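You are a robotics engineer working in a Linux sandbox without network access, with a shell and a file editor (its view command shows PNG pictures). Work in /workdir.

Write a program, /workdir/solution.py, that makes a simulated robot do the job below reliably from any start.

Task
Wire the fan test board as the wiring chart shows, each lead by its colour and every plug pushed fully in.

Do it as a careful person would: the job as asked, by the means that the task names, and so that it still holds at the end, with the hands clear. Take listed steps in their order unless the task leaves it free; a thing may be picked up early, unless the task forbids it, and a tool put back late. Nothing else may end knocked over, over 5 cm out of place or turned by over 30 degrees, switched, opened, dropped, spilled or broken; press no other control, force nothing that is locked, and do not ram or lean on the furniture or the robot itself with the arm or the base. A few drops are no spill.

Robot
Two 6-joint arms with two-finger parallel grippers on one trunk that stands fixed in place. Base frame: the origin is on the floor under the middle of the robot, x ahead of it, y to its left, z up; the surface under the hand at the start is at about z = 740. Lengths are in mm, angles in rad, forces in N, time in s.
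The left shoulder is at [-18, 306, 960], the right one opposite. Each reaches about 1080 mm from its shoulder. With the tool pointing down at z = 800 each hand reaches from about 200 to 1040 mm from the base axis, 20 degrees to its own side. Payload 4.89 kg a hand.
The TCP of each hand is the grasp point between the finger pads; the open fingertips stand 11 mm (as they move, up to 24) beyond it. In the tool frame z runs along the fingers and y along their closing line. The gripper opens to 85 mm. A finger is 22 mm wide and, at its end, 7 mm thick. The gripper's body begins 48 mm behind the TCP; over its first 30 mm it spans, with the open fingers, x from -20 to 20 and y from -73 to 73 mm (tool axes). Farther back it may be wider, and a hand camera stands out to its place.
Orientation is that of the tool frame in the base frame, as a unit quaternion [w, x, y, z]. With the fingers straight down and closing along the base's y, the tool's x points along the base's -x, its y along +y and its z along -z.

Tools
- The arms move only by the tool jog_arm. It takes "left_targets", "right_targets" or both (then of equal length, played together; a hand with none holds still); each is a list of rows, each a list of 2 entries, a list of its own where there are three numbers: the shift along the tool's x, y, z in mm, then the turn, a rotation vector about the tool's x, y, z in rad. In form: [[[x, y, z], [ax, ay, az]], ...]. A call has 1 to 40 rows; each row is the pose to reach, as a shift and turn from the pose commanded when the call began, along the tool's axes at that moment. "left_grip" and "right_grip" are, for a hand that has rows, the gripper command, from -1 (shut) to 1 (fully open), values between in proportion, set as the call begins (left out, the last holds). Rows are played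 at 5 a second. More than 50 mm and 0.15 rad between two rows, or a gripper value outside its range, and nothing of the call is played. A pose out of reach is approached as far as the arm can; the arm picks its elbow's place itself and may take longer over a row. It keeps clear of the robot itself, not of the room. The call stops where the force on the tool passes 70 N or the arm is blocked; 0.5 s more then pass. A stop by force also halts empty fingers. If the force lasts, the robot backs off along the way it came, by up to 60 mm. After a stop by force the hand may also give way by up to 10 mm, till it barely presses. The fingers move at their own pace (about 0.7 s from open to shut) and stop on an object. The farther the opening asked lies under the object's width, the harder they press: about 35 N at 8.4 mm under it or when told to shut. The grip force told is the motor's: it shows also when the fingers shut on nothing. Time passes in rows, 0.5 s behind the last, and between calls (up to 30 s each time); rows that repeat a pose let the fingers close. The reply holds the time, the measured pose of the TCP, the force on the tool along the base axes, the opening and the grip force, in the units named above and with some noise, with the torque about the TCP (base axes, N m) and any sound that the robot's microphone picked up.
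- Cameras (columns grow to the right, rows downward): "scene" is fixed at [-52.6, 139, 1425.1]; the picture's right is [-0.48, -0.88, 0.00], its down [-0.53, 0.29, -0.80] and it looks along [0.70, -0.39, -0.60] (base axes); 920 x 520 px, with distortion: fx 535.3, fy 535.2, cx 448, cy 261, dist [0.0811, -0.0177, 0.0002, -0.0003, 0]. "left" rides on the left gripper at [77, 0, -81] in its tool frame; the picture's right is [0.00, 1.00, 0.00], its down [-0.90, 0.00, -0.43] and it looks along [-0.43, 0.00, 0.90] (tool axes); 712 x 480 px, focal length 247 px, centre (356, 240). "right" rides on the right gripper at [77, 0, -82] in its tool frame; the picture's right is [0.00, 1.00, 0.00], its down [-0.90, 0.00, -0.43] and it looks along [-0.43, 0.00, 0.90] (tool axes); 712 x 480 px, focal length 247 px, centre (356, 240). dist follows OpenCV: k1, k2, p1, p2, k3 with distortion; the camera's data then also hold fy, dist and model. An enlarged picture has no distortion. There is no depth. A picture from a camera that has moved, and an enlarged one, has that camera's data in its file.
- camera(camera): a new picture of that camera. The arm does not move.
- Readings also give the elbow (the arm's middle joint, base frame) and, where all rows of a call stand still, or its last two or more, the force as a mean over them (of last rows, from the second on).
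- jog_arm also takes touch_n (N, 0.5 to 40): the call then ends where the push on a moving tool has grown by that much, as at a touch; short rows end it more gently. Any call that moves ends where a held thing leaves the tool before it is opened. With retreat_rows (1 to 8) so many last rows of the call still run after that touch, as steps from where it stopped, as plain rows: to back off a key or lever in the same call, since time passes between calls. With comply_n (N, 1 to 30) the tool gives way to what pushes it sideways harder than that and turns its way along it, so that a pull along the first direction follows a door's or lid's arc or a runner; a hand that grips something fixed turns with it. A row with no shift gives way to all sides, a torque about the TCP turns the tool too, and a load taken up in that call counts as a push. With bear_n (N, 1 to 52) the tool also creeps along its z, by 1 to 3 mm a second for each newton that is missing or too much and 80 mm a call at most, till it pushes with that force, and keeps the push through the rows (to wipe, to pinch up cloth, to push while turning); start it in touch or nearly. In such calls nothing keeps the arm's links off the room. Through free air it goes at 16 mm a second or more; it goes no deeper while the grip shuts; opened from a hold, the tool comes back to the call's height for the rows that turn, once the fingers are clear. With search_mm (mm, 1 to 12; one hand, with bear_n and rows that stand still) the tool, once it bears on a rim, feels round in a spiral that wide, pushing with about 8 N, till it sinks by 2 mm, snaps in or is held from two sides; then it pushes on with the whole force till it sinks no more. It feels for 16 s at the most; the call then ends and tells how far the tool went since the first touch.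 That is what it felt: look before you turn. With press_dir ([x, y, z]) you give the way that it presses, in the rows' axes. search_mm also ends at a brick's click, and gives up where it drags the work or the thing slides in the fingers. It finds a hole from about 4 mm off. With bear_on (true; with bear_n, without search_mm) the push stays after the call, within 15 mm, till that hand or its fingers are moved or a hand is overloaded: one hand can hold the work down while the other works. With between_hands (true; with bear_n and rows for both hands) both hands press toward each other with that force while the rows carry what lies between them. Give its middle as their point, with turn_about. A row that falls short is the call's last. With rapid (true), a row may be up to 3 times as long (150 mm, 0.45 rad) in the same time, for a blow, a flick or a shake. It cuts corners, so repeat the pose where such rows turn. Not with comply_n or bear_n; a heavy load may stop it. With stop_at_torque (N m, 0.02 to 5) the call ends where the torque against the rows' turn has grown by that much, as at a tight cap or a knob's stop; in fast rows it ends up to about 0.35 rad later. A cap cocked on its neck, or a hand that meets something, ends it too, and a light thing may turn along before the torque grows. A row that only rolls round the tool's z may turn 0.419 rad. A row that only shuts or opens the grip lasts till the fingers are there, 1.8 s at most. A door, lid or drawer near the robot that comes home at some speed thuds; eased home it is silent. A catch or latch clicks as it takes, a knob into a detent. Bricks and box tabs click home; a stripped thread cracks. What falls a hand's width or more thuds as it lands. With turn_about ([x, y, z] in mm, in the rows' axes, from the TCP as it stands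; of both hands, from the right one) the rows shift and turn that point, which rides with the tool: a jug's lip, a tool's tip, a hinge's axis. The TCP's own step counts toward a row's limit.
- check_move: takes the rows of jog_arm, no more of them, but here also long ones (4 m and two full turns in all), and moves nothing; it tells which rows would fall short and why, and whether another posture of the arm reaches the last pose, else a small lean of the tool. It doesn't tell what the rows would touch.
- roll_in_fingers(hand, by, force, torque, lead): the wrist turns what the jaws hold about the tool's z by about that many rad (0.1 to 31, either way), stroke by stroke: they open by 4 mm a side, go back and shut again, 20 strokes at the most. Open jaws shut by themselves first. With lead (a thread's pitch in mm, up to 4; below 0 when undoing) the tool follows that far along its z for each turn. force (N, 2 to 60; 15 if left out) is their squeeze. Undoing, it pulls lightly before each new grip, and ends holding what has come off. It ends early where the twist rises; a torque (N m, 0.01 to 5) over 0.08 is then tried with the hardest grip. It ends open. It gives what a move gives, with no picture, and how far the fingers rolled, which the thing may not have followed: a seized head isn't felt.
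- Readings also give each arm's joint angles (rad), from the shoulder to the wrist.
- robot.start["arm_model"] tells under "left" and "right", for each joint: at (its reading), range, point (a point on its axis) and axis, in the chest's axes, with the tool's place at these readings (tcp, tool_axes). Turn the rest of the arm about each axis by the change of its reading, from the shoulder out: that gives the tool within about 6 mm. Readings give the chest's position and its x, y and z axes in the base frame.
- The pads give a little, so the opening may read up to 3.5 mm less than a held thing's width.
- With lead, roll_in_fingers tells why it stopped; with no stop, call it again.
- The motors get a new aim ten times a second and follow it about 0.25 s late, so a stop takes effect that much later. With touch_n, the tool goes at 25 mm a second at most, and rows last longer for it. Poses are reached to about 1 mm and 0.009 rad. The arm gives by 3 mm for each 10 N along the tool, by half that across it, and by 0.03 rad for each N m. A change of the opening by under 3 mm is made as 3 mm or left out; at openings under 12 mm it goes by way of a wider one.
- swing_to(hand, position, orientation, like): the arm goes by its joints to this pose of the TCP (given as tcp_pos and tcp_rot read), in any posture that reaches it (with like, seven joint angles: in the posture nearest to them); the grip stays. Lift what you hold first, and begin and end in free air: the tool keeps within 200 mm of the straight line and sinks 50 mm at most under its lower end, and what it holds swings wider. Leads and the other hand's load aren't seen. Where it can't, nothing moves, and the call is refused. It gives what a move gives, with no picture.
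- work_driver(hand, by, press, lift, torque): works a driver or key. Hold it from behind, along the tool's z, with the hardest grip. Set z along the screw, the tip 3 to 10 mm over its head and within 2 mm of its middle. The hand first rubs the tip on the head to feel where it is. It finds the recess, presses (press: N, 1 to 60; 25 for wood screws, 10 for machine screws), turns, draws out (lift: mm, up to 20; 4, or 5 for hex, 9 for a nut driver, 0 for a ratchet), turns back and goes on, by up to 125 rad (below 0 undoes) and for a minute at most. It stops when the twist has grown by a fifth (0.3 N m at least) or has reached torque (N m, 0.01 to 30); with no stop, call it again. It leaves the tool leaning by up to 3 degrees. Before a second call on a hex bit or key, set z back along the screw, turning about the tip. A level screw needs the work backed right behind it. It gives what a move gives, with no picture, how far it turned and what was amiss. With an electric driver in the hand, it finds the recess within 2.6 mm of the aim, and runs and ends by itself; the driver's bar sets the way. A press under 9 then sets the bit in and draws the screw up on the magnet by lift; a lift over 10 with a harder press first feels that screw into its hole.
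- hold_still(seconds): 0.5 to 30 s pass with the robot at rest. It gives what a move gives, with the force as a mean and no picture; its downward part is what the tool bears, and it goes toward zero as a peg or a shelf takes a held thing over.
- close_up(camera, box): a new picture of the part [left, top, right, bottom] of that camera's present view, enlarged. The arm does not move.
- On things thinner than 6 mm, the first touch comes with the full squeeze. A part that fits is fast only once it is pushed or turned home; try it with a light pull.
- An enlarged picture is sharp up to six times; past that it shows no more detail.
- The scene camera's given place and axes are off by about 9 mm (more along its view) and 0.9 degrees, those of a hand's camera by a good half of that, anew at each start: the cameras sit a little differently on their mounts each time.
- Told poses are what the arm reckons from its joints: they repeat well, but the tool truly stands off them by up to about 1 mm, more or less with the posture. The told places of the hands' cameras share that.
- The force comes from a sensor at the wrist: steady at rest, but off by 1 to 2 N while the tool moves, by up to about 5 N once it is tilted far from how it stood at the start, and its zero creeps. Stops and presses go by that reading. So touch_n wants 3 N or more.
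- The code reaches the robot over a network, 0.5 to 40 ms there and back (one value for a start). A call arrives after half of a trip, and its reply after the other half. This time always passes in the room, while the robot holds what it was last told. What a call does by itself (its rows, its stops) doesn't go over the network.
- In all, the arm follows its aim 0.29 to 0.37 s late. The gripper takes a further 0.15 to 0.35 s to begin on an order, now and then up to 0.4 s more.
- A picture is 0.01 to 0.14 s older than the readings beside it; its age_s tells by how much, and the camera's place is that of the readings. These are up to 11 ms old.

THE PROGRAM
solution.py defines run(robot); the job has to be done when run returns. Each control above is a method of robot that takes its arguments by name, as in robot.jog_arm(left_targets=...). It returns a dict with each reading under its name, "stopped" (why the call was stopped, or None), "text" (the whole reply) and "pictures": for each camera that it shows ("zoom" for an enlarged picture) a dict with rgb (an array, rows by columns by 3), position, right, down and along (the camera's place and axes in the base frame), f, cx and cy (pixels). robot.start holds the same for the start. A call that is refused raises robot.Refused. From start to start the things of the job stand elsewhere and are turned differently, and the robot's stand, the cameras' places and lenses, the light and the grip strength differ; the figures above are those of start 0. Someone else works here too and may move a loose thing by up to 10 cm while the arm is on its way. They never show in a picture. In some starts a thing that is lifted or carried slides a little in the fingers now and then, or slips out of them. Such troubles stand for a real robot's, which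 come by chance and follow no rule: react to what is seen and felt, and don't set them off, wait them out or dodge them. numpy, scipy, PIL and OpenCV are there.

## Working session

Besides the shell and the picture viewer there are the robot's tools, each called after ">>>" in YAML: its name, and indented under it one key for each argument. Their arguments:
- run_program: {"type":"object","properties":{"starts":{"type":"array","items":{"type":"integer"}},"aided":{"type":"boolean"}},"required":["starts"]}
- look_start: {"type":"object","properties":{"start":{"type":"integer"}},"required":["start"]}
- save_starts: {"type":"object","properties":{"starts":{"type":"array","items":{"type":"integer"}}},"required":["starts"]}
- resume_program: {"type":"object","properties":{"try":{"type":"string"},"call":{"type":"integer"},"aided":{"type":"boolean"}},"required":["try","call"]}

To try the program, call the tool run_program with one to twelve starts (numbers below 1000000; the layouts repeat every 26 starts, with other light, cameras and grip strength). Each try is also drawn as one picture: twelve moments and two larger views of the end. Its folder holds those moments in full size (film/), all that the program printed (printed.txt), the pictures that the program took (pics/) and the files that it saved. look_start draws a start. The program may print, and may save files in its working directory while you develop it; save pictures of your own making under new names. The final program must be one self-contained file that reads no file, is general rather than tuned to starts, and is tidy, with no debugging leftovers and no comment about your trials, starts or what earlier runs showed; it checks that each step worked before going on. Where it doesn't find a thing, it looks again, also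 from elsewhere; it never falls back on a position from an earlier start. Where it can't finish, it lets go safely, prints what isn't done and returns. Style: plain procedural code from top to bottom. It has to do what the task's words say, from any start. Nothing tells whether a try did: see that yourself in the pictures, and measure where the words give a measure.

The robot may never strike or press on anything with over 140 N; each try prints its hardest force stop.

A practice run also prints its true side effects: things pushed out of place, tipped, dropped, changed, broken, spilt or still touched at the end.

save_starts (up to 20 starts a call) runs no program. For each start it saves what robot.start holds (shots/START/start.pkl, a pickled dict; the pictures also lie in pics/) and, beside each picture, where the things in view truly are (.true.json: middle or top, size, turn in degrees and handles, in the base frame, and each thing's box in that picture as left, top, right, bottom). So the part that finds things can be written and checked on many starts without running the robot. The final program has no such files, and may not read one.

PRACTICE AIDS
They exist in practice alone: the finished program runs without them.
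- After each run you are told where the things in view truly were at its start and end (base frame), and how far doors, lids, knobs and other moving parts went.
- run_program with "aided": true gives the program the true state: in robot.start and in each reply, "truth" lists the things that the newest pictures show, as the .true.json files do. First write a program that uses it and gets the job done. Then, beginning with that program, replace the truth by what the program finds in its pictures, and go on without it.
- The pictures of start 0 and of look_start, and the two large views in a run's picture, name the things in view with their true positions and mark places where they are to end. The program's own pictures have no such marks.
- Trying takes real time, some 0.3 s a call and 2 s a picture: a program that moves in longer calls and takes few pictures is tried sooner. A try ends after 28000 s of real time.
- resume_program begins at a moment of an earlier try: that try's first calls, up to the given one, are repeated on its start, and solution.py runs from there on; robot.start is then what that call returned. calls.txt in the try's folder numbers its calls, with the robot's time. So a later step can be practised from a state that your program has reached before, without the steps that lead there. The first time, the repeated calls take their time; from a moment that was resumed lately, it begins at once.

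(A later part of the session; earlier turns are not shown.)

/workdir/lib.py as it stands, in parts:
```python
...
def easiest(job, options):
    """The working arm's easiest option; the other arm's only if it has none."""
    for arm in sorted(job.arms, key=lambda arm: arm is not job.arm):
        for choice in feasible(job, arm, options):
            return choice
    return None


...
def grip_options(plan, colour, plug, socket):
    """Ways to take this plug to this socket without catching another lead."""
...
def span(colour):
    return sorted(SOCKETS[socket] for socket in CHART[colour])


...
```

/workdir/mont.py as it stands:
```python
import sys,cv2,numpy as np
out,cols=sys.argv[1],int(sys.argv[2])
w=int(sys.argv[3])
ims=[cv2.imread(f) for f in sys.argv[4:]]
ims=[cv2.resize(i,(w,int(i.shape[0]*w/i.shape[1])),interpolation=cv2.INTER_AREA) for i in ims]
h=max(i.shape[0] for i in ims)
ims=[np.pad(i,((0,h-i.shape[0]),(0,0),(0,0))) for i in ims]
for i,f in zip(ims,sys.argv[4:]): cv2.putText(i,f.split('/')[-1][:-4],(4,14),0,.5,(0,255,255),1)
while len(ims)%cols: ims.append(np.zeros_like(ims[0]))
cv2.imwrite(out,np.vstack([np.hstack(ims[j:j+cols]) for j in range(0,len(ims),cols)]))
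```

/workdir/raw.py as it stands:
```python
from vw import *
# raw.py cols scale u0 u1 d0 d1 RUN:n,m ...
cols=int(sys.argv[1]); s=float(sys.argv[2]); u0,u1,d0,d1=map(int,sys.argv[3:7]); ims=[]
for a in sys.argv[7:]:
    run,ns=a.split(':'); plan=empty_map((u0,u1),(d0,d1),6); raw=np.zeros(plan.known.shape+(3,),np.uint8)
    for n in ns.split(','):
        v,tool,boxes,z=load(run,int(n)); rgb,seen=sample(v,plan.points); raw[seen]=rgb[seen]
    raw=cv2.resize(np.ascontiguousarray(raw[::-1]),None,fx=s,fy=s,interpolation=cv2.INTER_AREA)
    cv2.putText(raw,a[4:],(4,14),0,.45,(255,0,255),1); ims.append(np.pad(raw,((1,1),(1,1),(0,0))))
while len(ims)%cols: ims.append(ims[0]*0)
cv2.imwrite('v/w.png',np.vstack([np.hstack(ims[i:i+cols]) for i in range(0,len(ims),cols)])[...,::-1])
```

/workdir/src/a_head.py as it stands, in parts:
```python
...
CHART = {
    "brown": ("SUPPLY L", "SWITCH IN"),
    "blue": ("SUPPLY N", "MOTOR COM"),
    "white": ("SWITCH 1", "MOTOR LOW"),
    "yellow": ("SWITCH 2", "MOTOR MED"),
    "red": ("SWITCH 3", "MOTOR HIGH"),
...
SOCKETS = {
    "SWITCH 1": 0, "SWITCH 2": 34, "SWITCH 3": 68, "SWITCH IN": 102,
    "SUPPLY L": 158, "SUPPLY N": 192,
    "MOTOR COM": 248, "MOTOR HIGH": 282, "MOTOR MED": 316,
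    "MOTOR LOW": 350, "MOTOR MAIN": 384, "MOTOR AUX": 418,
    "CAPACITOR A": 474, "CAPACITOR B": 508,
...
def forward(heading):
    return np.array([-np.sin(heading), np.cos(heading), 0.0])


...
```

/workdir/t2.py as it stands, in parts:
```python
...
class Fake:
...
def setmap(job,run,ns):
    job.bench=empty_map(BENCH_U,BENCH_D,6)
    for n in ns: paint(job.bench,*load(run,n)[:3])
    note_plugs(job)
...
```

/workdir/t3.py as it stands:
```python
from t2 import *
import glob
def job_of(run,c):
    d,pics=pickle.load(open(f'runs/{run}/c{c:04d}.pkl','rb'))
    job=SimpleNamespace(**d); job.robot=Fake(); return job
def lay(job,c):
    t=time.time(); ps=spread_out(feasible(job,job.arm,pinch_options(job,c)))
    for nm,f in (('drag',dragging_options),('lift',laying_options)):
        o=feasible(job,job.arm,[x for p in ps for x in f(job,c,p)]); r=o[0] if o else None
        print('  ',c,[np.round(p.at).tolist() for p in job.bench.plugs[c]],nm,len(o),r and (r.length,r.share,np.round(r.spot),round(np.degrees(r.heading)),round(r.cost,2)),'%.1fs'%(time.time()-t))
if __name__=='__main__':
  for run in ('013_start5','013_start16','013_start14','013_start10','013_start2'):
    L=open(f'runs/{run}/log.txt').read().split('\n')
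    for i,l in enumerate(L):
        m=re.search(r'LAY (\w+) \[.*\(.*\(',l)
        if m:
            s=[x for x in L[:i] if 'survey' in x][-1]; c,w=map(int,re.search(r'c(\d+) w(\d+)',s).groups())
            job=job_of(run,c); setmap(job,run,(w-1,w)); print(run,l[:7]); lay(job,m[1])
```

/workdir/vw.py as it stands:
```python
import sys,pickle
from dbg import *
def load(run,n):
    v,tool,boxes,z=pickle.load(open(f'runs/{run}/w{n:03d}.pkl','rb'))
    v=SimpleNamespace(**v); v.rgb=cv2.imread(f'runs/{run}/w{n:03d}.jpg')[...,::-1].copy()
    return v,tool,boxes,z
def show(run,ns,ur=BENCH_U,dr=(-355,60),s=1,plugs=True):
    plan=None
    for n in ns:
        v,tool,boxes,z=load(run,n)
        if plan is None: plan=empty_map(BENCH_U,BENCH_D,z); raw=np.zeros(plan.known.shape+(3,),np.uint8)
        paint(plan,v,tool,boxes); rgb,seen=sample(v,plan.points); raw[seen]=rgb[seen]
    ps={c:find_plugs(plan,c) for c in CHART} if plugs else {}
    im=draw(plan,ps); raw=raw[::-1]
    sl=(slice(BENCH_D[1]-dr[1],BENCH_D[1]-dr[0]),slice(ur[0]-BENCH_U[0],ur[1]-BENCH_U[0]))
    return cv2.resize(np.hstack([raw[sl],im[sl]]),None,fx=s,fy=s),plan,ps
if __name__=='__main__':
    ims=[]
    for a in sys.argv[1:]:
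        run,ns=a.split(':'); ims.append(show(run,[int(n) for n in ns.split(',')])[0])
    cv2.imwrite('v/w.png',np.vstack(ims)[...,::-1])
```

```bash
cd /workdir; python lg.py 016_start12 | cut -c1-170 | sed -n '1,16p'; echo ...; grep -n "ARM\|ROW" runs/016_start12/log.txt | cut -c1-150; grep -m1 "would meet" runs/016_start12/log.txt; python raw.py 3 0.75 -100 690 -370 30 016_start12:1,2 016_start12:39,40 016_start12:68,69 016_start8:62,63 016_start9:1,2 016_start9:4,5 ; cp v/w.png v/a.png; python mont.py v/b.png 3 590 runs/016_start12/w12[123].jpg runs/016_start12/w19[345].jpg; python -c "
import cv2,numpy as np
a=cv2.imread('v/a.png');b=cv2.imread('v/b.png');w=max(a.shape[1],b.shape[1])
cv2.imwrite('v/w.png',np.vstack([np.pad(x,((0,0),(0,w-x.shape[1]),(0,0))) for x in (a,b)]))"
```

```text
 24.3 ARM right True [883.6, -423.4, 740.9] [-3.8, -0.8, 13.1]
 26.4 SEAT brown n2 c13 w2 | r (151 -91 h-23 s0.96) SWITCH IN cost 0.00 | ok h 1 10.8/6 15.1/7
 62.2 SEAT brown n1 c32 w5 | r (214 -105 h-37 s0.92) SUPPLY L tilt 0.50 cost 0.39 | ok h 2 10.1/9 13.8/10
 97.9 LAY yellow [(278 -112 h15 s0.95), (240 -106 h9 s0.89)] c51 w8 | lay l205 share 0.00 to [266.0, -260.0] h-10 cost 1.68 | landed [(307 -286 h-13 s0.95), (239 -257 h-9
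 136.6 LAY green [(388 -76 h-15 s0.95), (343 -69 h9 s0.94)] c66 w11 | lay l35 share 1.00 to [400.0, -250.0] h0 cost 2.33 | landed [(406 -241 h2 s0.78)]
 175.1 SEAT blue n2 c82 w14 | r (455 -120 h13 s0.98) SUPPLY N cost 0.00 | ok h 3 7.4/5 9.0/13 10.3/19 14.2/20
 219.0 SEAT blue n1 c105 w17 | r (457 -105 h-69 s0.96) MOTOR COM cost 0.00 | ok h 4 9.8/9 11.6/15 15.7/16
 261.5 SEAT purple n2 c125 w20
 288.1 ARM left True [884.7, -424.1, 739.7] [1.6, 3.8, -15.0]
 289.7 unconfirmed 0 None
 289.7 LAY purple [(633 -33 h24 s0.95), (595 -62 h25 s0.90)] c125 w20
 293.7 unconfirmed 1706 None left hand would fall short: row 1, 2, 3, 4, 5, 6, 7, 8, 9, 10, 11, 12, 13, 14, 15, 16, 17, 18, 19, 20, 21, 22, 23, 24, 25 (row 1: the arm wou
 301.6 SEAT purple n2 c158 w24
 308.7 unconfirmed 0 None
 308.7 LAY purple [(633 -33 h24 s0.95), (595 -61 h25 s0.89)] c158 w24
 312.7 unconfirmed 1680 None left hand would fall short: row 2, 3, 4, 5, 6, 7, 8, 9, 10, 11, 12, 13, 14, 15, 16, 17, 18, 19, 20 (row 2: the arm would meet the other arm; 
...
1:  24.3 ARM right True [883.6, -423.4, 740.9] [-3.8, -0.8, 13.1]
62: 288.1 ARM left True [884.7, -424.1, 739.7] [1.6, 3.8, -15.0]
248: 933.3 ARM right True [883.6, -423.4, 740.9] [-3.8, -0.8, 13.1]
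306:1225.3 ROW w 123 [-2.4, 0.1, -0.6, 0.1, 0.6, -1.0, -0.3, -0.3, 0.2, 0.3, None, None, None, None]
309:1234.5 ARM left True [884.7, -424.1, 739.7] [1.6, 3.8, -15.0]
487:1890.3 ROW w 195 [None, None, None, None, None, 9.9, 10.4, 9.4, 9.5, 1.2, 4.0, None, None, 3.7]
 293.7   unconfirmed 1706 None left hand would fall short: row 1, 2, 3, 4, 5, 6, 7, 8, 9, 10, 11, 12, 13, 14, 15, 16, 17, 18, 19, 20, 21, 22, 23, 24, 25 (row 1: the arm would meet t
```

View /workdir/v/w.png

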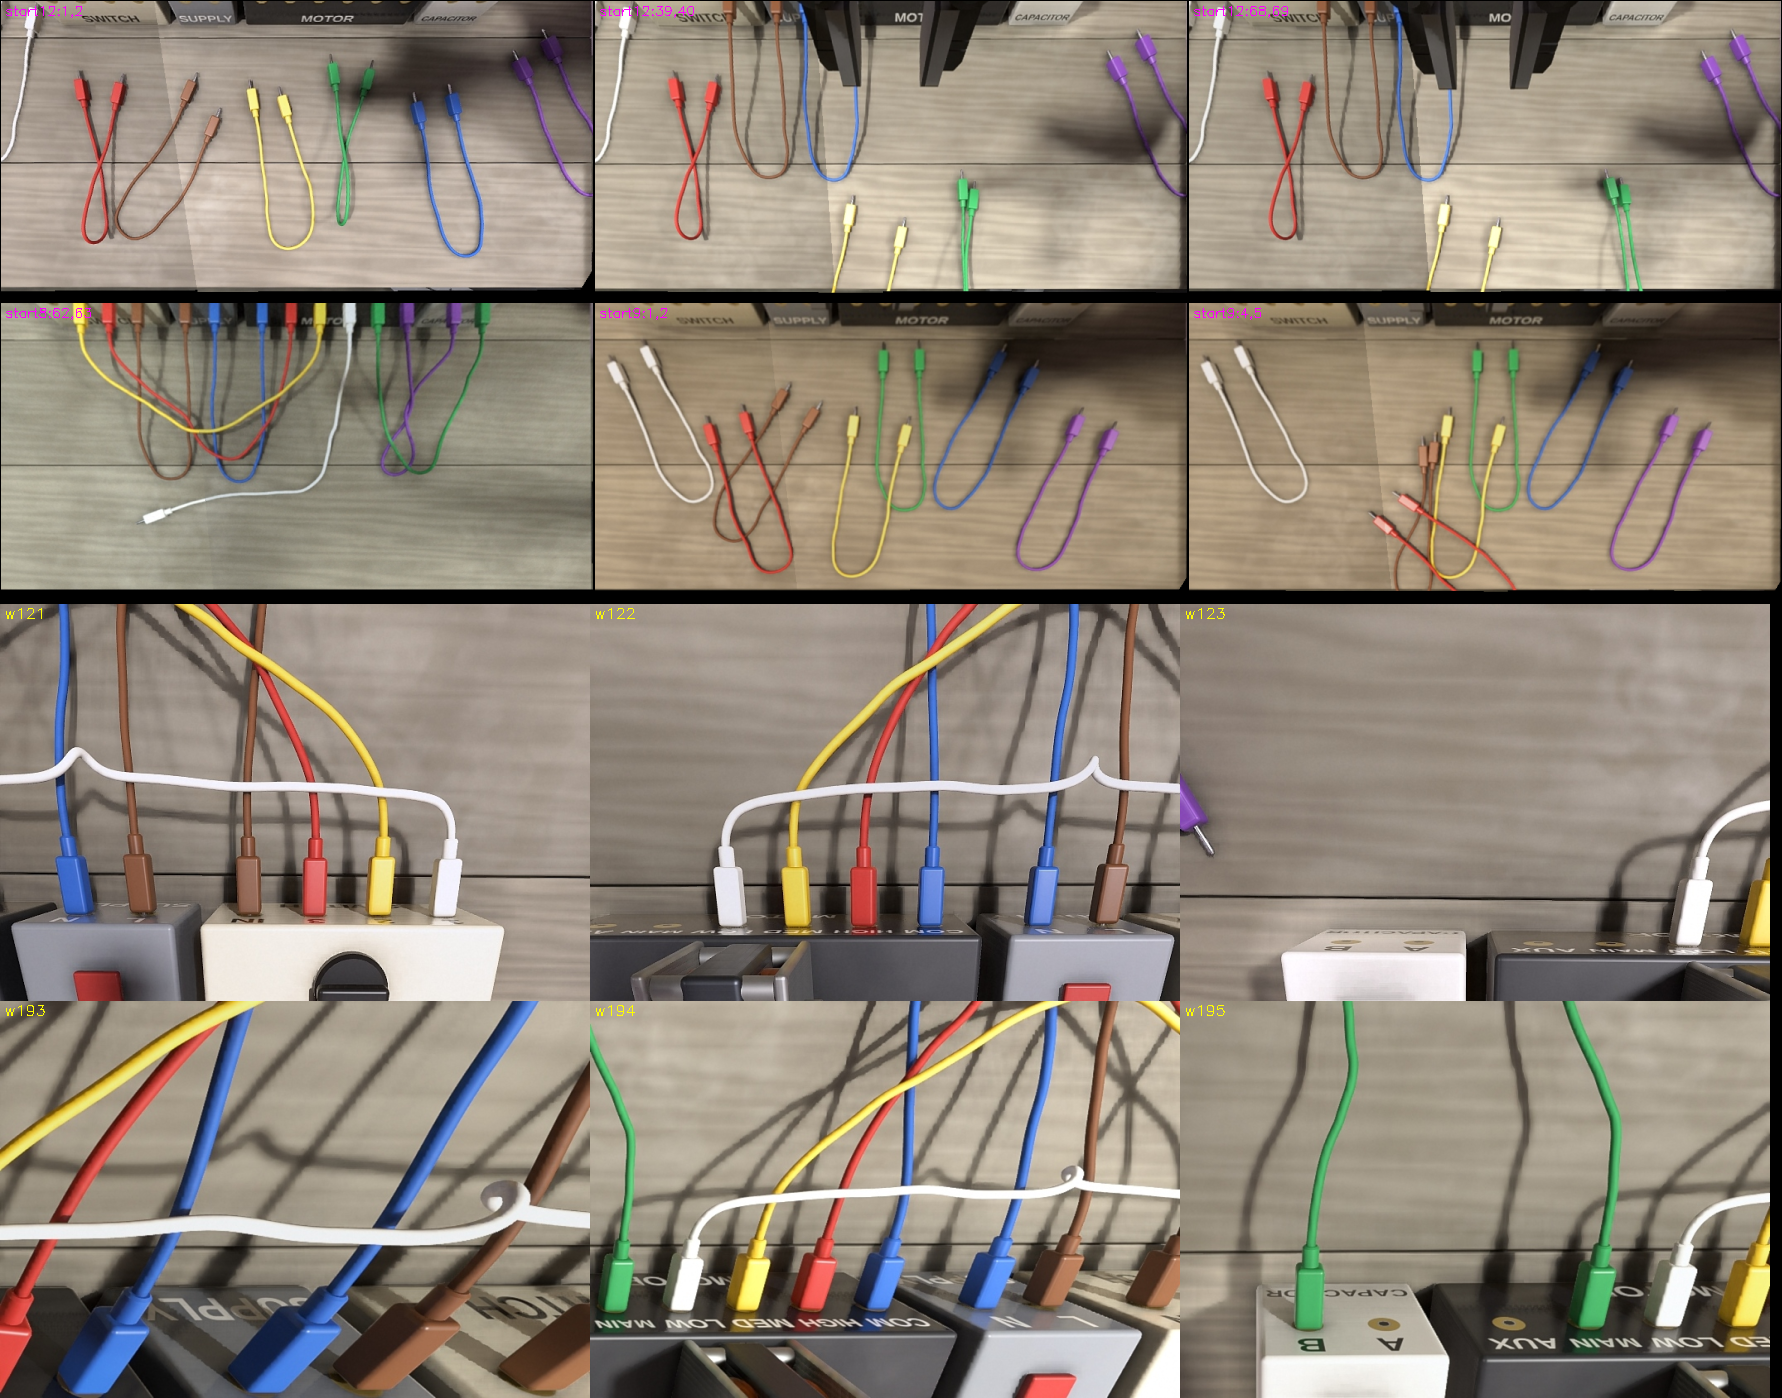

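```bash
cd /workdir; python raw.py 4 0.53 -190 730 -365 60 007_start0:1,2 016_start1:1,2 016_start2:1,2 016_start3:1,2 016_start4:1,2 013_start5:1,2 012_start6:1,2 016_start7:1,2 016_start8:1,2 016_start9:1,2 013_start10:1,2 016_start11:1,2 016_start12:1,2 016_start13:1,2 013_start14:1,2 013_start16:1,2; for r in 007_start0 016_start1 016_start2 016_start3 016_start4 013_start5 012_start6 016_start7 016_start8 016_start9 013_start10 016_start11 016_start12 016_start13 013_start14 013_start16; do echo -n "$r $(grep -m1 ARM runs/$r/log.txt | tr -s ' '| cut -c6-50); "; done; python - <<'EOF'
import pickle,numpy as np
st=pickle.load(open('shots/12/start.pkl','rb'))
for n in ('right','left'):
    m=st['arm_model'][n]; print(np.round(m['range'],2).tolist()); print(np.round(m['point']).tolist()); print(np.round(m['at'],2).tolist(), np.round(m['axis'],1).tolist())
EOF
```

```text
007_start0 ; 016_start1  ARM left True [926.3, 323.9, 740.0] [3.7, 5.; 016_start2  ARM right True [934.3, -275.1, 740.2] [-0.1,; 016_start3  ARM right True [885.2, -374.9, 741.6] [-2.1,; 016_start4  ARM right True [883.8, -374.3, 741.0] [-0.3,; 013_start5  ARM right True [934.4, -324.9, 741.2] [5.3, ; 012_start6  ARM left True [927.1, 536.5, 739.9] [4.1, 3.; 016_start7  ARM right True [934.4, -273.6, 740.4] [2.0, ; 016_start8  ARM right True [932.4, -276.0, 740.8] [2.0, ; 016_start9  ARM right True [883.0, -376.5, 740.8] [2.6, ; 013_start10  ARM right True [984.0, -325.9, 741.4] [3.4, ; 016_start11  ARM right True [983.9, -374.6, 741.1] [-10.2; 016_start12  ARM right True [883.6, -423.4, 740.9] [-3.8,; 016_start13  ARM right True [934.1, -276.7, 741.0] [3.0, ; 013_start14  ARM left True [926.0, 323.8, 739.6] [5.1, 1.; 013_start16  ARM right True [984.0, -325.8, 740.4] [9.2, ; [[-2.97, 2.97], [-1.66, 1.95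], [0.0, 0.0], [0.03, 2.86], [-1.15, 4.76], [-2.97, 2.97], [-3.05, 3.05]]
[[60.0, -420.0, 0.0], [149.0, -315.0, 0.0], [149.0, -315.0, 0.0], [-65.0, -305.0, 390.0], [234.0, -558.0, 409.0], [316.0, -462.0, 409.0], [392.0, -526.0, 309.0]]
[-0.7, -0.41, 0.0, 1.93, 1.52, 1.57, -0.7] [[0.0, 0.0, 1.0], [0.6, 0.8, 0.0], [0.0, 0.0, 0.0], [0.6, 0.8, 0.0], [-0.6, -0.8, 0.0], [-0.8, 0.6, 0.0], [-0.0, 0.0, -1.0]]
[[-2.97, 2.97], [-1.66, 1.95], [0.0, 0.0], [0.03, 2.86], [-1.15, 4.76], [-2.97, 2.97], [-3.05, 3.05]]
[[60.0, 420.0, 0.0], [-17.0, 305.0, 0.0], [-17.0, 305.0, 0.0], [136.0, 361.0, 414.0], [461.0, 144.0, 387.0], [391.0, 38.0, 387.0], [474.0, -17.0, 287.0]]
[0.59, 0.23, 0.0, 1.41, 1.64, 1.57, 0.59] [[0.0, 0.0, -1.0], [0.6, 0.8, 0.0], [0.0, 0.0, 0.0], [0.6, 0.8, 0.0], [-0.6, -0.8, 0.0], [0.8, -0.6, -0.0], [0.0, -0.0, 1.0]]Traceback (most recent call last):
  File "/workdir/raw.py", line 7, in <module>
    v,tool,boxes,z=load(run,int(n)); rgb,seen=sample(v,plan.points); raw[seen]=rgb[seen]
                   ~~~~^^^^^^^^^^^^
  File "/workdir/vw.py", line 4, in load
    v,tool,boxes,z=pickle.load(open(f'runs/{run}/w{n:03d}.pkl','rb'))
                               ~~~~^^^^^^^^^^^^^^^^^^^^^^^^^^^^^^^^^
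FileNotFoundError: [Errno 2] No such file or directory: 'runs/007_start0/w001.pkl'
grep: runs/007_start0/log.txt: No such file or directory
```

View /workdir/v/w.png

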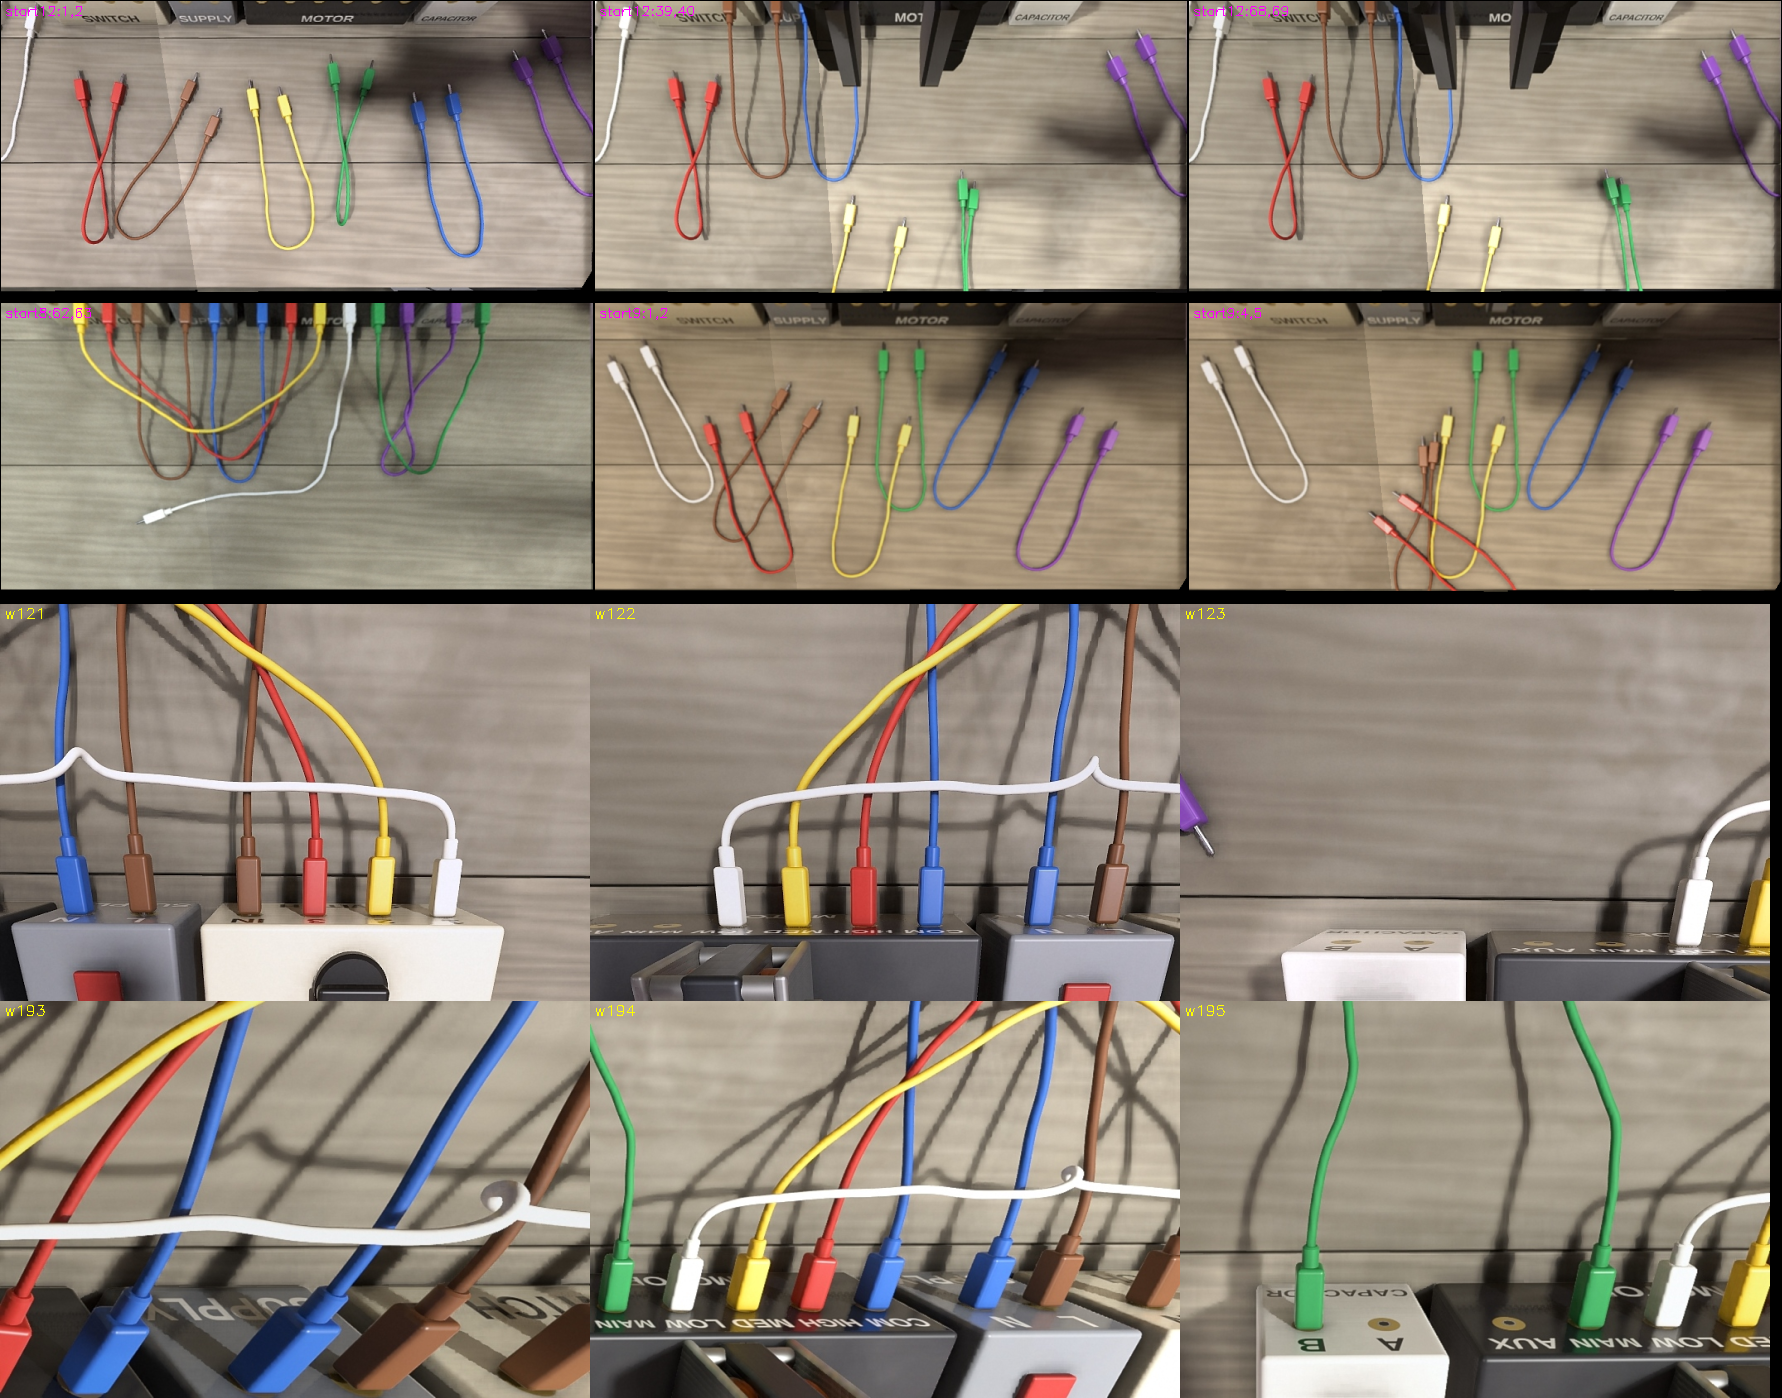

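```bash
cd /workdir; python raw.py 4 0.5 -190 730 -365 60 016_start1:1,2 016_start2:1,2 016_start3:1,2 016_start4:1,2 013_start5:1,2 012_start6:1,2 016_start7:1,2 016_start8:1,2 016_start9:1,2 013_start10:1,2 016_start11:1,2 016_start12:1,2 016_start13:1,2 013_start14:1,2 013_start16:1,2 016_start7:64,65
```

```text
(no output)
```

View /workdir/v/w.png

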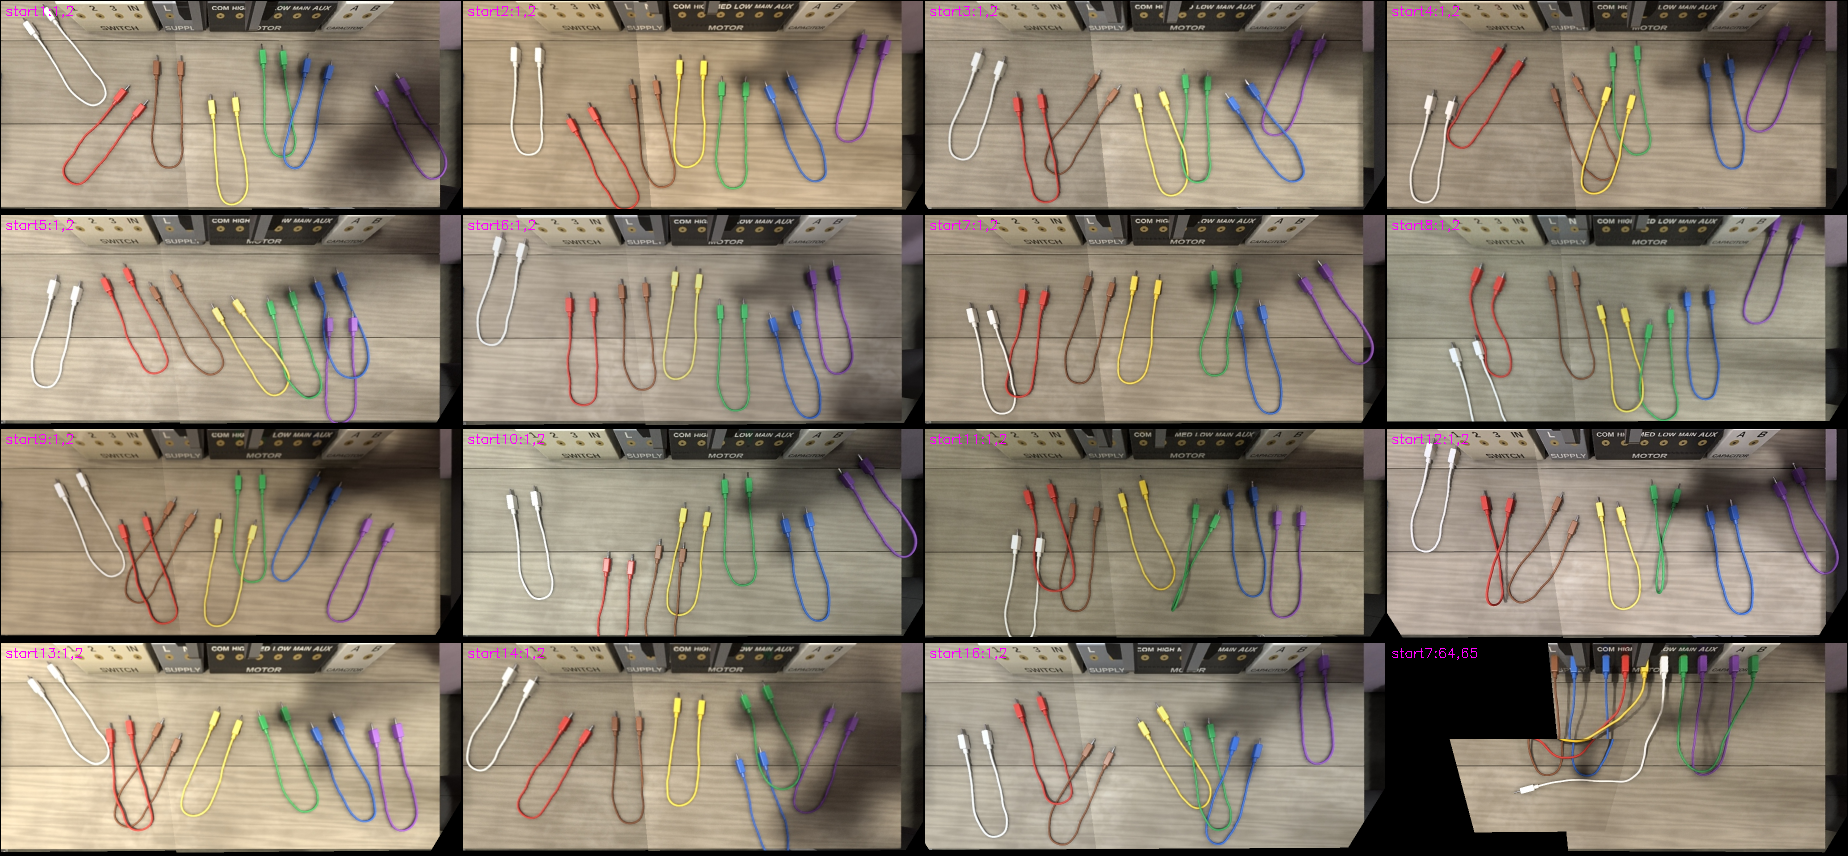

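```bash
cd /workdir; ls runs/008_start2 | head -8; for s in 2 5 6 10 14 16; do echo "== $s"; grep -E "SEAT |LAY|DRAW|plug_in|FAILED|WIRE|draw" runs/008_start$s/log.txt | sed "s/'//g; s/ s0\.[0-9]*//g; s/  */ /g; s/tilt.*//; s/plug_in//" | cut -c1-70 | tr '\n' '|' | cut -c1-1300; echo; done
```

```text
calls.txt
film
film.png
out.pkl
pics
printed.txt
solution.py
== 2

== 5

== 6

== 10

== 14

== 16
grep: runs/008_start2/log.txt: No such file or directory
grep: runs/008_start5/log.txt: No such file or directory
grep: runs/008_start6/log.txt: No such file or directory
grep: runs/008_start10/log.txt: No such file or directory
grep: runs/008_start14/log.txt: No such file or directory
grep: runs/008_start16/log.txt: No such file or directory
```

```bash
cd /workdir; python - <<'EOF'
import pickle
o=pickle.load(open('runs/008_start2/out.pkl','rb')); print(type(o), list(o)[:6] if not isinstance(o,dict) else o.keys())
EOF
wc runs/008_start*/printed.txt; head -c 1200 runs/008_start2/printed.txt; cat > t4.py <<'EOF'
from t3 import *
RUNS='016_start1 016_start2 016_start3 016_start4 013_start5 012_start6 016_start7 016_start8 016_start9 013_start10 016_start11 016_start12 016_start13 013_start14 013_start16'.split()
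def first(run):
    c=sorted(glob.glob(f'runs/{run}/c0*.pkl'))[0]
    d,pics=pickle.load(open(c,'rb')); job=SimpleNamespace(**d); job.robot=Fake()
    if not hasattr(job,'failed'): job.failed=[]
    setmap(job,run,(1,2)); return job
if __name__=='__main__':
  for run in RUNS:
    job=first(run); out=[]
    for c in ('white','red','brown','yellow','green','blue','purple'):
        r=[]
        for p in sorted(job.bench.plugs[c],key=lambda p:p.at[0]):
            s=min(CHART[c],key=lambda s:abs(SOCKETS[s]-p.at[0]))
            ch=easiest(job,grip_options(job.bench,c,p,s))
            r.append('-' if ch is None else ('' if ch.arm is job.arm else 'O')+'%.1f'%ch.cost)
        out.append(c[:2]+' '+'/'.join(r))
    print(run[9:],job.arm.name[0],' '.join(out),flush=True)
EOF
timeout 570 python t4.py
```

```text
<class 'list'> [('over', namespace(rgb=array([[[ 77,  70,  56],
        [ 77,  70,  56],
        [ 78,  70,  55],
        ...,
        [101,  93,  84],
        [102,  95,  86],
        [104,  97,  88]],

       [[ 78,  70,  56],
        [ 78,  70,  56],
        [ 79,  71,  56],
        ...,
        [101,  93,  83],
        [104,  96,  86],
        [106,  99,  89]],

       [[ 79,  72,  56],
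        [ 78,  70,  55],
        [ 79,  71,  56],
        ...,
        [113, 105,  94],
        [113, 105,  94],
        [111, 104,  93]],

       ...,

       [[ 21,  15,   7],
        [ 28,  21,  12],
        [ 34,  26,  18],
        ...,
        [179, 157, 127],
        [178, 156, 126],
        [178, 157, 127]],

       [[ 36,  30,  24],
        [ 35,  29,  23],
        [ 35,  29,  24],
        ...,
        [178, 155, 126],
        [178, 155, 126],
        [179, 157, 127]],

       [[ 40,  35,  28],
        [ 37,  32,  26],
        [ 37,  31,  25],
        ...,
        [177, 155, 125],
        [176, 154, 124],
        [177, 156, 126]]], shape=(480, 712, 3), dtype=uint8), told=array([[ 1.0000e+00, -4.7000e-03, -2.3000e-03,  6.8470e+02],
       [-5.2000e-03, -9.0290e-01, -4.2990e-01, -3.8800e+01],
       [-1.0000e-04,  4.2990e-01, -9.0290e-01,  1.1415e+03],
       [ 0.0000e+00,  0.0000e+00,  0.0000e+00,  1.0000e+00]]), pose=array([[-9.99998346e-01,  5.14718349e-03,  1.99790124e-03,
         2.50646205e+02],
       [ 5.47262349e-03,  9.01454075e-01,  4.32920619e-01,
        -2.43102342e+02],
       [ 3.83431768e-04,  4.32918939e-01, -9.01456308e-01,
         4.04149683e+02],
       [ 0.00000000e+00,  0.00000000e+00,  0.00000000e+00,
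         1.00000000e+00]]), f=444.8, centre=array([ 71.5, 422. ]), dist=None)), ('over', namespace(rgb=array([[[ 75,  68,  55],
        [ 75,  68,  55],
        [ 75,  68,  56],
        ...,
        [102,  93,  74],
        [103,  93,  74],
        [100,  92,  73]],

       [[ 74,  67,  54],
        [ 74,  68,  54],
        [ 76,  69,  56],
        ...,
        [100,  92,  72],
        [101,  92,  73],
        [ 99,  90,  71]],

       [[ 76,  69,  56],
        [ 75,  68,  55],
        [ 77,  70,  57],
        ...,
        [ 99,  90,  71],
        [ 99,  91,  72],
        [ 98,  89,  70]],

       ...,

       [[ 56,  51,  50],
        [ 57,  52,  50],
        [ 56,  52,  50],
        ...,
        [105,  97,  87],
        [105,  97,  86],
        [102,  95,  84]],

       [[ 56,  51,  49],
        [ 56,  51,  49],
        [ 55,  51,  48],
        ...,
        [109, 101,  90],
        [110, 102,  90],
        [107,  99,  88]],

       [[ 56,  51,  50],
        [ 55,  51,  49],
        [ 55,  51,  48],
        ...,
        [110, 101,  90],
        [109,  99,  89],
        [103,  95,  85]]], shape=(480, 712, 3), dtype=uint8), told=array([[ 1.0000e+00, -4.7000e-03, -2.4000e-03,  6.8470e+02],
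       [-5.2000e-03, -9.0290e-01, -4.2990e-01, -3.8800e+01],
       [-2.0000e-04,  4.2990e-01, -9.0290e-01,  1.1415e+03],
       [ 0.0000e+00,  0.0000e+00,  0.0000e+00,  1.0000e+00]]), pose=array([[-9.99998244e-01,  5.14684865e-03,  2.09790013e-03,
         2.50645611e+02],
       [ 5.47262381e-03,  9.01454074e-01,  4.32920932e-01,
        -2.43102344e+02],
       [ 2.83432358e-04,  4.32919267e-01, -9.01456204e-01,
         4.04149694e+02],
       [ 0.00000000e+00,  0.00000000e+00,  0.00000000e+00,
         1.00000000e+00]]), f=448.1, centre=array([644.3, 419.7]), dist=None)), ('finger', namespace(rgb=array([[[173, 154, 123],
        [174, 154, 123],
        [176, 155, 126],
        ...,
        [195, 175, 143],
        [193, 173, 142],
        [192, 172, 143]],

       [[173, 154, 123],
        [174, 154, 122],
        [173, 154, 123],
        ...,
        [193, 173, 141],
        [192, 172, 140],
        [190, 170, 140]],

       [[175, 155, 124],
        [176, 156, 125],
        [176, 156, 126],
        ...,
        [194, 173, 142],
        [194, 173, 142],
        [192, 172, 140]],

       ...,

       [[ 76,  70,  67],
        [ 75,  69,  66],
        [ 75,  69,  65],
        ...,
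        [ 35,  30,  25],
        [ 35,  29,  25],
        [ 34,  28,  24]],

       [[ 76,  70,  67],
        [ 75,  69,  66],
        [ 75,  70,  66],
        ...,
        [ 35,  30,  25],
        [ 35,  30,  25],
        [ 35,  29,  24]],

       [[ 77,  71,  67],
        [ 75,  70,  66],
        [ 74,  69,  65],
        ...,
        [ 34,  29,  24],
        [ 35,  30,  24],
        [ 34,  29,  24]]], shape=(480, 712, 3), dtype=uint8), told=array([[ 1.0000e+00, -4.7000e-03, -2.4000e-03,  6.8480e+02],
       [-5.2000e-03, -9.0290e-01, -4.2980e-01, -3.8800e+01],
       [-2.0000e-04,  4.2980e-01, -9.0300e-01,  1.1415e+03],
       [ 0.0000e+00,  0.0000e+00,  0.0000e+00,  1.0000e+00]]), pose=array([[-9.99998243e-01,  5.14684760e-03,  2.09821294e-03,
         2.50545610e+02],
       [ 5.47252127e-03,  9.01454409e-01,  4.32820933e-01,
        -2.43102063e+02],
       [ 2.83002001e-04,  4.32819602e-01, -9.01556538e-01,
         4.04150831e+02],
       [ 0.00000000e+00,  0.00000000e+00,  0.00000000e+00,
         1.00000000e+00]]), f=1480.3, centre=array([358.5, -65.6]), dist=None), array([[-2.52963972e-03, -9.99996800e-01,  8.46403814e-07,
         2.50507775e+02],
       [-9.99992799e-01,  2.52962720e-03, -2.82883721e-03,
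        -1.57844341e+02],
       [ 2.82882602e-03, -8.00233668e-06, -9.99995999e-01,
         3.18921078e+02],
       [ 0.00000000e+00,  0.00000000e+00,  0.00000000e+00,
         1.00000000e+00]]), 22.4), ('top', namespace(rgb=array([[[173, 152, 121],
        [171, 149, 119],
        [171, 149, 120],
        ...,
        [207, 182, 150],
        [207, 182, 150],
        [207, 182, 150]],

       [[169, 148, 117],
        [169, 148, 118],
        [171, 149, 119],
        ...,
        [209, 184, 151],
        [208, 183, 151],
        [207, 183, 151]],

       [[166, 145, 115],
        [167, 146, 116],
        [168, 148, 117],
        ...,
        [208, 183, 151],
        [208, 183, 151],
        [209, 185, 152]],

       ...,

       [[ 77,  67,  54],
        [ 77,  67,  54],
        [ 77,  68,  55],
        ...,
        [174, 154, 125],
        [174, 154, 126],
        [175, 155, 126]],

       [[ 75,  65,  52],
        [ 75,  66,  52],
        [ 75,  66,  53],
        ...,
        [171, 151, 123],
        [172, 151, 123],
        [172, 151, 124]],

       [[ 72,  63,  51],
        [ 73,  64,  50],
        [ 73,  63,  50],
        ...,
        [169, 148, 120],
        [168, 147, 118],
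        [168, 147, 119]]], shape=(480, 712, 3), dtype=uint8), told=array([[ 1.000e+00, -4.800e-03, -2.600e-03,  8.750e+02],
       [-5.400e-03, -9.031e-01, -4.293e-01, -1.246e+02],
       [-4.000e-04,  4.293e-01, -9.031e-01,  1.012e+03],
       [ 0.000e+00,  0.000e+00,  0.000e+00,  1.000e+00]]), pose=array([[-9.99998337e-01,  5.24554754e-03,  2.30010781e-03,
         6.00764168e+01],
       [ 5.67266370e-03,  9.01655736e-01,  4.32322027e-01,
        -1.57895581e+02],
       [ 8.12615632e-05,  4.32320598e-01, -9.01658003e-01,
         2.74654163e+02],
       [ 0.00000000e+00,  0.00000000e+00,  0.00000000e+00,
         1.00000000e+00]]), f=565.5, centre=array([148.6, 486.4]), dist=None)), ('top', namespace(rgb=array([[[165, 145, 115],
        [165, 144, 114],
        [166, 145, 115],
        ...,
        [191, 168, 140],
        [190, 167, 140],
        [187, 165, 138]],

       [[162, 142, 113],
        [164, 144, 114],
        [164, 144, 114],
        ...,
        [192, 170, 142],
        [190, 168, 140],
        [189, 167, 139]],

       [[162, 141, 112],
        [162, 142, 113],
        [161, 141, 111],
        ...,
        [192, 170, 141],
        [192, 169, 141],
        [192, 170, 142]],

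       ...,

       [[135, 118,  92],
        [136, 119,  93],
        [137, 120,  94],
        ...,
        [165, 145, 114],
        [166, 145, 115],
        [167, 146, 115]],

       [[132, 116,  90],
        [135, 117,  92],
        [136, 119,  94],
        ...,
        [169, 148, 116],
        [169, 148, 118],
        [169, 148, 117]],

       [[129, 112,  88],
        [132, 114,  89],
        [132, 114,  89],
        ...,
        [168, 148, 116],
        [170, 149, 118],
        [169, 148, 118]]], shape=(480, 712, 3), dtype=uint8), told=array([[ 1.0000e+00, -6.0000e-03, -9.0000e-04,  8.0520e+02],
       [-5.8000e-03, -9.0320e-01, -4.2920e-01, -1.2420e+02],
       [ 1.8000e-03,  4.2920e-01, -9.0320e-01,  1.0113e+03],
       [ 0.0000e+00,  0.0000e+00,  0.0000e+00,  1.0000e+00]]), pose=array([[-9.99997398e-01,  6.45091111e-03,  6.04453684e-04,
         1.29880908e+02],
       [ 6.07289151e-03,  9.01758531e-01,  4.32216643e-01,
        -1.58077224e+02],
       [ 2.28081823e-03,  4.32213729e-01, -9.01760617e-01,
         2.73955056e+02],
       [ 0.00000000e+00,  0.00000000e+00,  0.00000000e+00,
         1.00000000e+00]]), f=565.5, centre=array([358.9, 486.4]), dist=None)), ('top', namespace(rgb=array([[[154, 133, 106],
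        [154, 134, 106],
        [153, 133, 105],
        ...,
        [184, 161, 134],
        [183, 161, 134],
        [184, 163, 134]],

       [[156, 135, 108],
        [155, 136, 107],
        [156, 136, 108],
        ...,
        [183, 162, 134],
        [184, 163, 135],
        [185, 164, 135]],

       [[157, 136, 109],
        [157, 137, 109],
        [157, 137, 109],
        ...,
        [186, 164, 135],
        [186, 164, 136],
        [186, 164, 136]],

       ...,

       [[135, 118,  94],
        [136, 119,  95],
        [138, 120,  97],
        ...,
        [155, 137, 108],
        [154, 135, 107],
        [155, 137, 109]],

       [[133, 116,  93],
        [136, 119,  95],
        [136, 119,  95],
        ...,
        [154, 136, 107],
        [153, 135, 107],
        [155, 136, 108]],

       [[131, 113,  90],
        [134, 117,  94],
        [135, 119,  95],
        ...,
        [158, 140, 111],
        [157, 139, 110],
        [159, 140, 112]]], shape=(480, 712, 3), dtype=uint8), told=array([[ 1.0000e+00, -5.7000e-03, -9.0000e-04,  6.5480e+02],
       [-5.5000e-03, -9.0330e-01, -4.2910e-01, -1.2390e+02],
       [ 1.6000e-03,  4.2910e-01, -9.0330e-01,  1.0117e+03],
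       [ 0.0000e+00,  0.0000e+00,  0.0000e+00,  1.0000e+00]]), pose=array([[-9.99997444e-01,  6.15059895e-03,  6.03760948e-04,
         2.80282739e+02],
       [ 5.77311694e-03,  9.01858908e-01,  4.32117286e-01,
        -1.57906675e+02],
       [ 2.08038905e-03,  4.32114720e-01, -9.01860743e-01,
         2.74356215e+02],
       [ 0.00000000e+00,  0.00000000e+00,  0.00000000e+00,
         1.00000000e+00]]), f=565.5, centre=array([358.9, 486.4]), dist=None))]
  3  34 191 runs/008_start10/printed.txt
  2  17  96 runs/008_start14/printed.txt
  3  33 193 runs/008_start16/printed.txt
  3  32 192 runs/008_start2/printed.txt
  3  34 189 runs/008_start5/printed.txt
  2  16  96 runs/008_start6/printed.txt
 16 166 957 total
True right True [ 934.5 -275.2  740.4] 179.82 [-0.1 -5.4 -5.9] [-0.0033 -0.001   0.0033] 18.6
True left True [ 934.7 -275.7  739.9] 179.84 [-2.6  2.4 -0.2] [ 0.0031 -0.0055  0.0024] 43.9
49.3
1 l wh 0.0/- re 0.1/0.0 br 0.0/0.0 ye 0.0/0.0 gr 0.0/0.0 bl 0.0/0.0 pu 0.1/0.3
2 r wh -/- re 1.4/1.1 br 0.0/0.0 ye 0.1/0.0 gr 0.0/0.0 bl 0.5/0.0 pu 1.0/0.9
3 r wh -/- re 0.5/0.5 br 0.0/0.0 ye 0.0/0.0 gr 0.0/0.0 bl 0.1/0.0 pu 1.8/1.3
4 r wh -/- re 0.5/0.4 br 0.0/0.0 ye -/0.2 gr 0.0/0.0 bl 0.1/0.3 pu 2.3/2.3
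5 r wh -/- re 0.9/0.8 br 0.0/0.0 ye 0.0/0.0 gr 0.0/0.0 bl 0.1/0.1 pu -/-Traceback (most recent call last):
  File "/workdir/t4.py", line 10, in <module>
    job=first(run); out=[]
  File "/workdir/t4.py", line 4, in first
    c=sorted(glob.glob(f'runs/{run}/c0*.pkl'))[0]
      ~~~~~~~~~~~~~~~~~~~~~~~~~~~~~~~~~~~~~~~~^^^
IndexError: list index out of range
```

```bash
cd /workdir; cat > t5.py <<'EOF'
from t3 import *
from itertools import permutations,combinations
RUNS='016_start1 016_start2 016_start3 016_start4 013_start5 016_start7 016_start8 016_start9 013_start10 016_start11 016_start12 016_start13 013_start14 013_start16'.split()
def first(run):
    c=sorted(glob.glob(f'runs/{run}/c0*.pkl'))[0]
    d,pics=pickle.load(open(c,'rb')); job=SimpleNamespace(**d); job.robot=Fake()
    setmap(job,run,(1,2)); return job
def curve(c):
    a,b=span(c); m=(a+b)/2; D=70+np.sqrt(max(132**2-((b-a)/2-25)**2,0))
    P=np.array([(a,0),(a+3,-70),(m-20,-D),(m+20,-D),(b-3,-70),(b,0)])
    return np.concatenate([np.linspace(p,q,30) for p,q in zip(P,P[1:])])
if __name__=='__main__':
    data={}
    for run in RUNS:
        job=first(run); data[run]={c:[(p.at,p.heading) for p in job.bench.plugs[c]] for c in CHART}
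    pickle.dump(data,open('layouts.pkl','wb'))
    for run,pl in data.items():
        H={(a,b):sum(np.clip((34-np.linalg.norm(curve(a)-(at-3*forward(h)[:2]),axis=1).min())/14,0,1) for at,h in pl[b]) for a in CHART for b in CHART}
        L=[c for c in CHART if c!='white']
        def tot(o): return sum(H[p]+0.05*(span(p[0])[0]<span(p[1])[0]<span(p[0])[1]) for p in combinations(o,2))
        o=min(permutations(L),key=tot)
        print(run[9:],' '.join(c[:2] for c in o),[(a[:2],b[:2],round(float(H[a,b]),1)) for a,b in combinations(o+('white',),2) if H[a,b]>0.05],[c for c in CHART if len(pl[c])<2])
EOF
timeout 570 python t5.py | tr -d "'"
```

```text
1 gr ye re br bl pu [(gr, bl, 0.2), (ye, br, 0.1)] []
2 br ye bl re pu gr [] []
3 br ye bl re pu gr [] []
4 br gr re ye bl pu [(gr, bl, 1.0), (re, ye, 1.0)] []
5 br re ye bl pu gr [(re, ye, 1.0), (pu, gr, 0.4)] []
7 br ye bl re gr pu [(ye, re, 0.2)] []
8 br ye bl re pu gr [(ye, re, 1.0)] []
9 gr re br ye bl pu [(gr, bl, 0.7), (re, ye, 1.0)] []
10 ye re br bl pu gr [(ye, gr, 1.0), (re, br, 1.0)] []
11 br re ye bl pu gr [(re, ye, 0.4)] []
12 br ye bl re pu gr [(ye, re, 1.0), (ye, gr, 0.3)] []
13 br ye bl re pu gr [(ye, re, 0.7)] []
14 br ye bl re gr pu [] []
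16 br ye bl re pu gr [(ye, re, 1.0)] []
```

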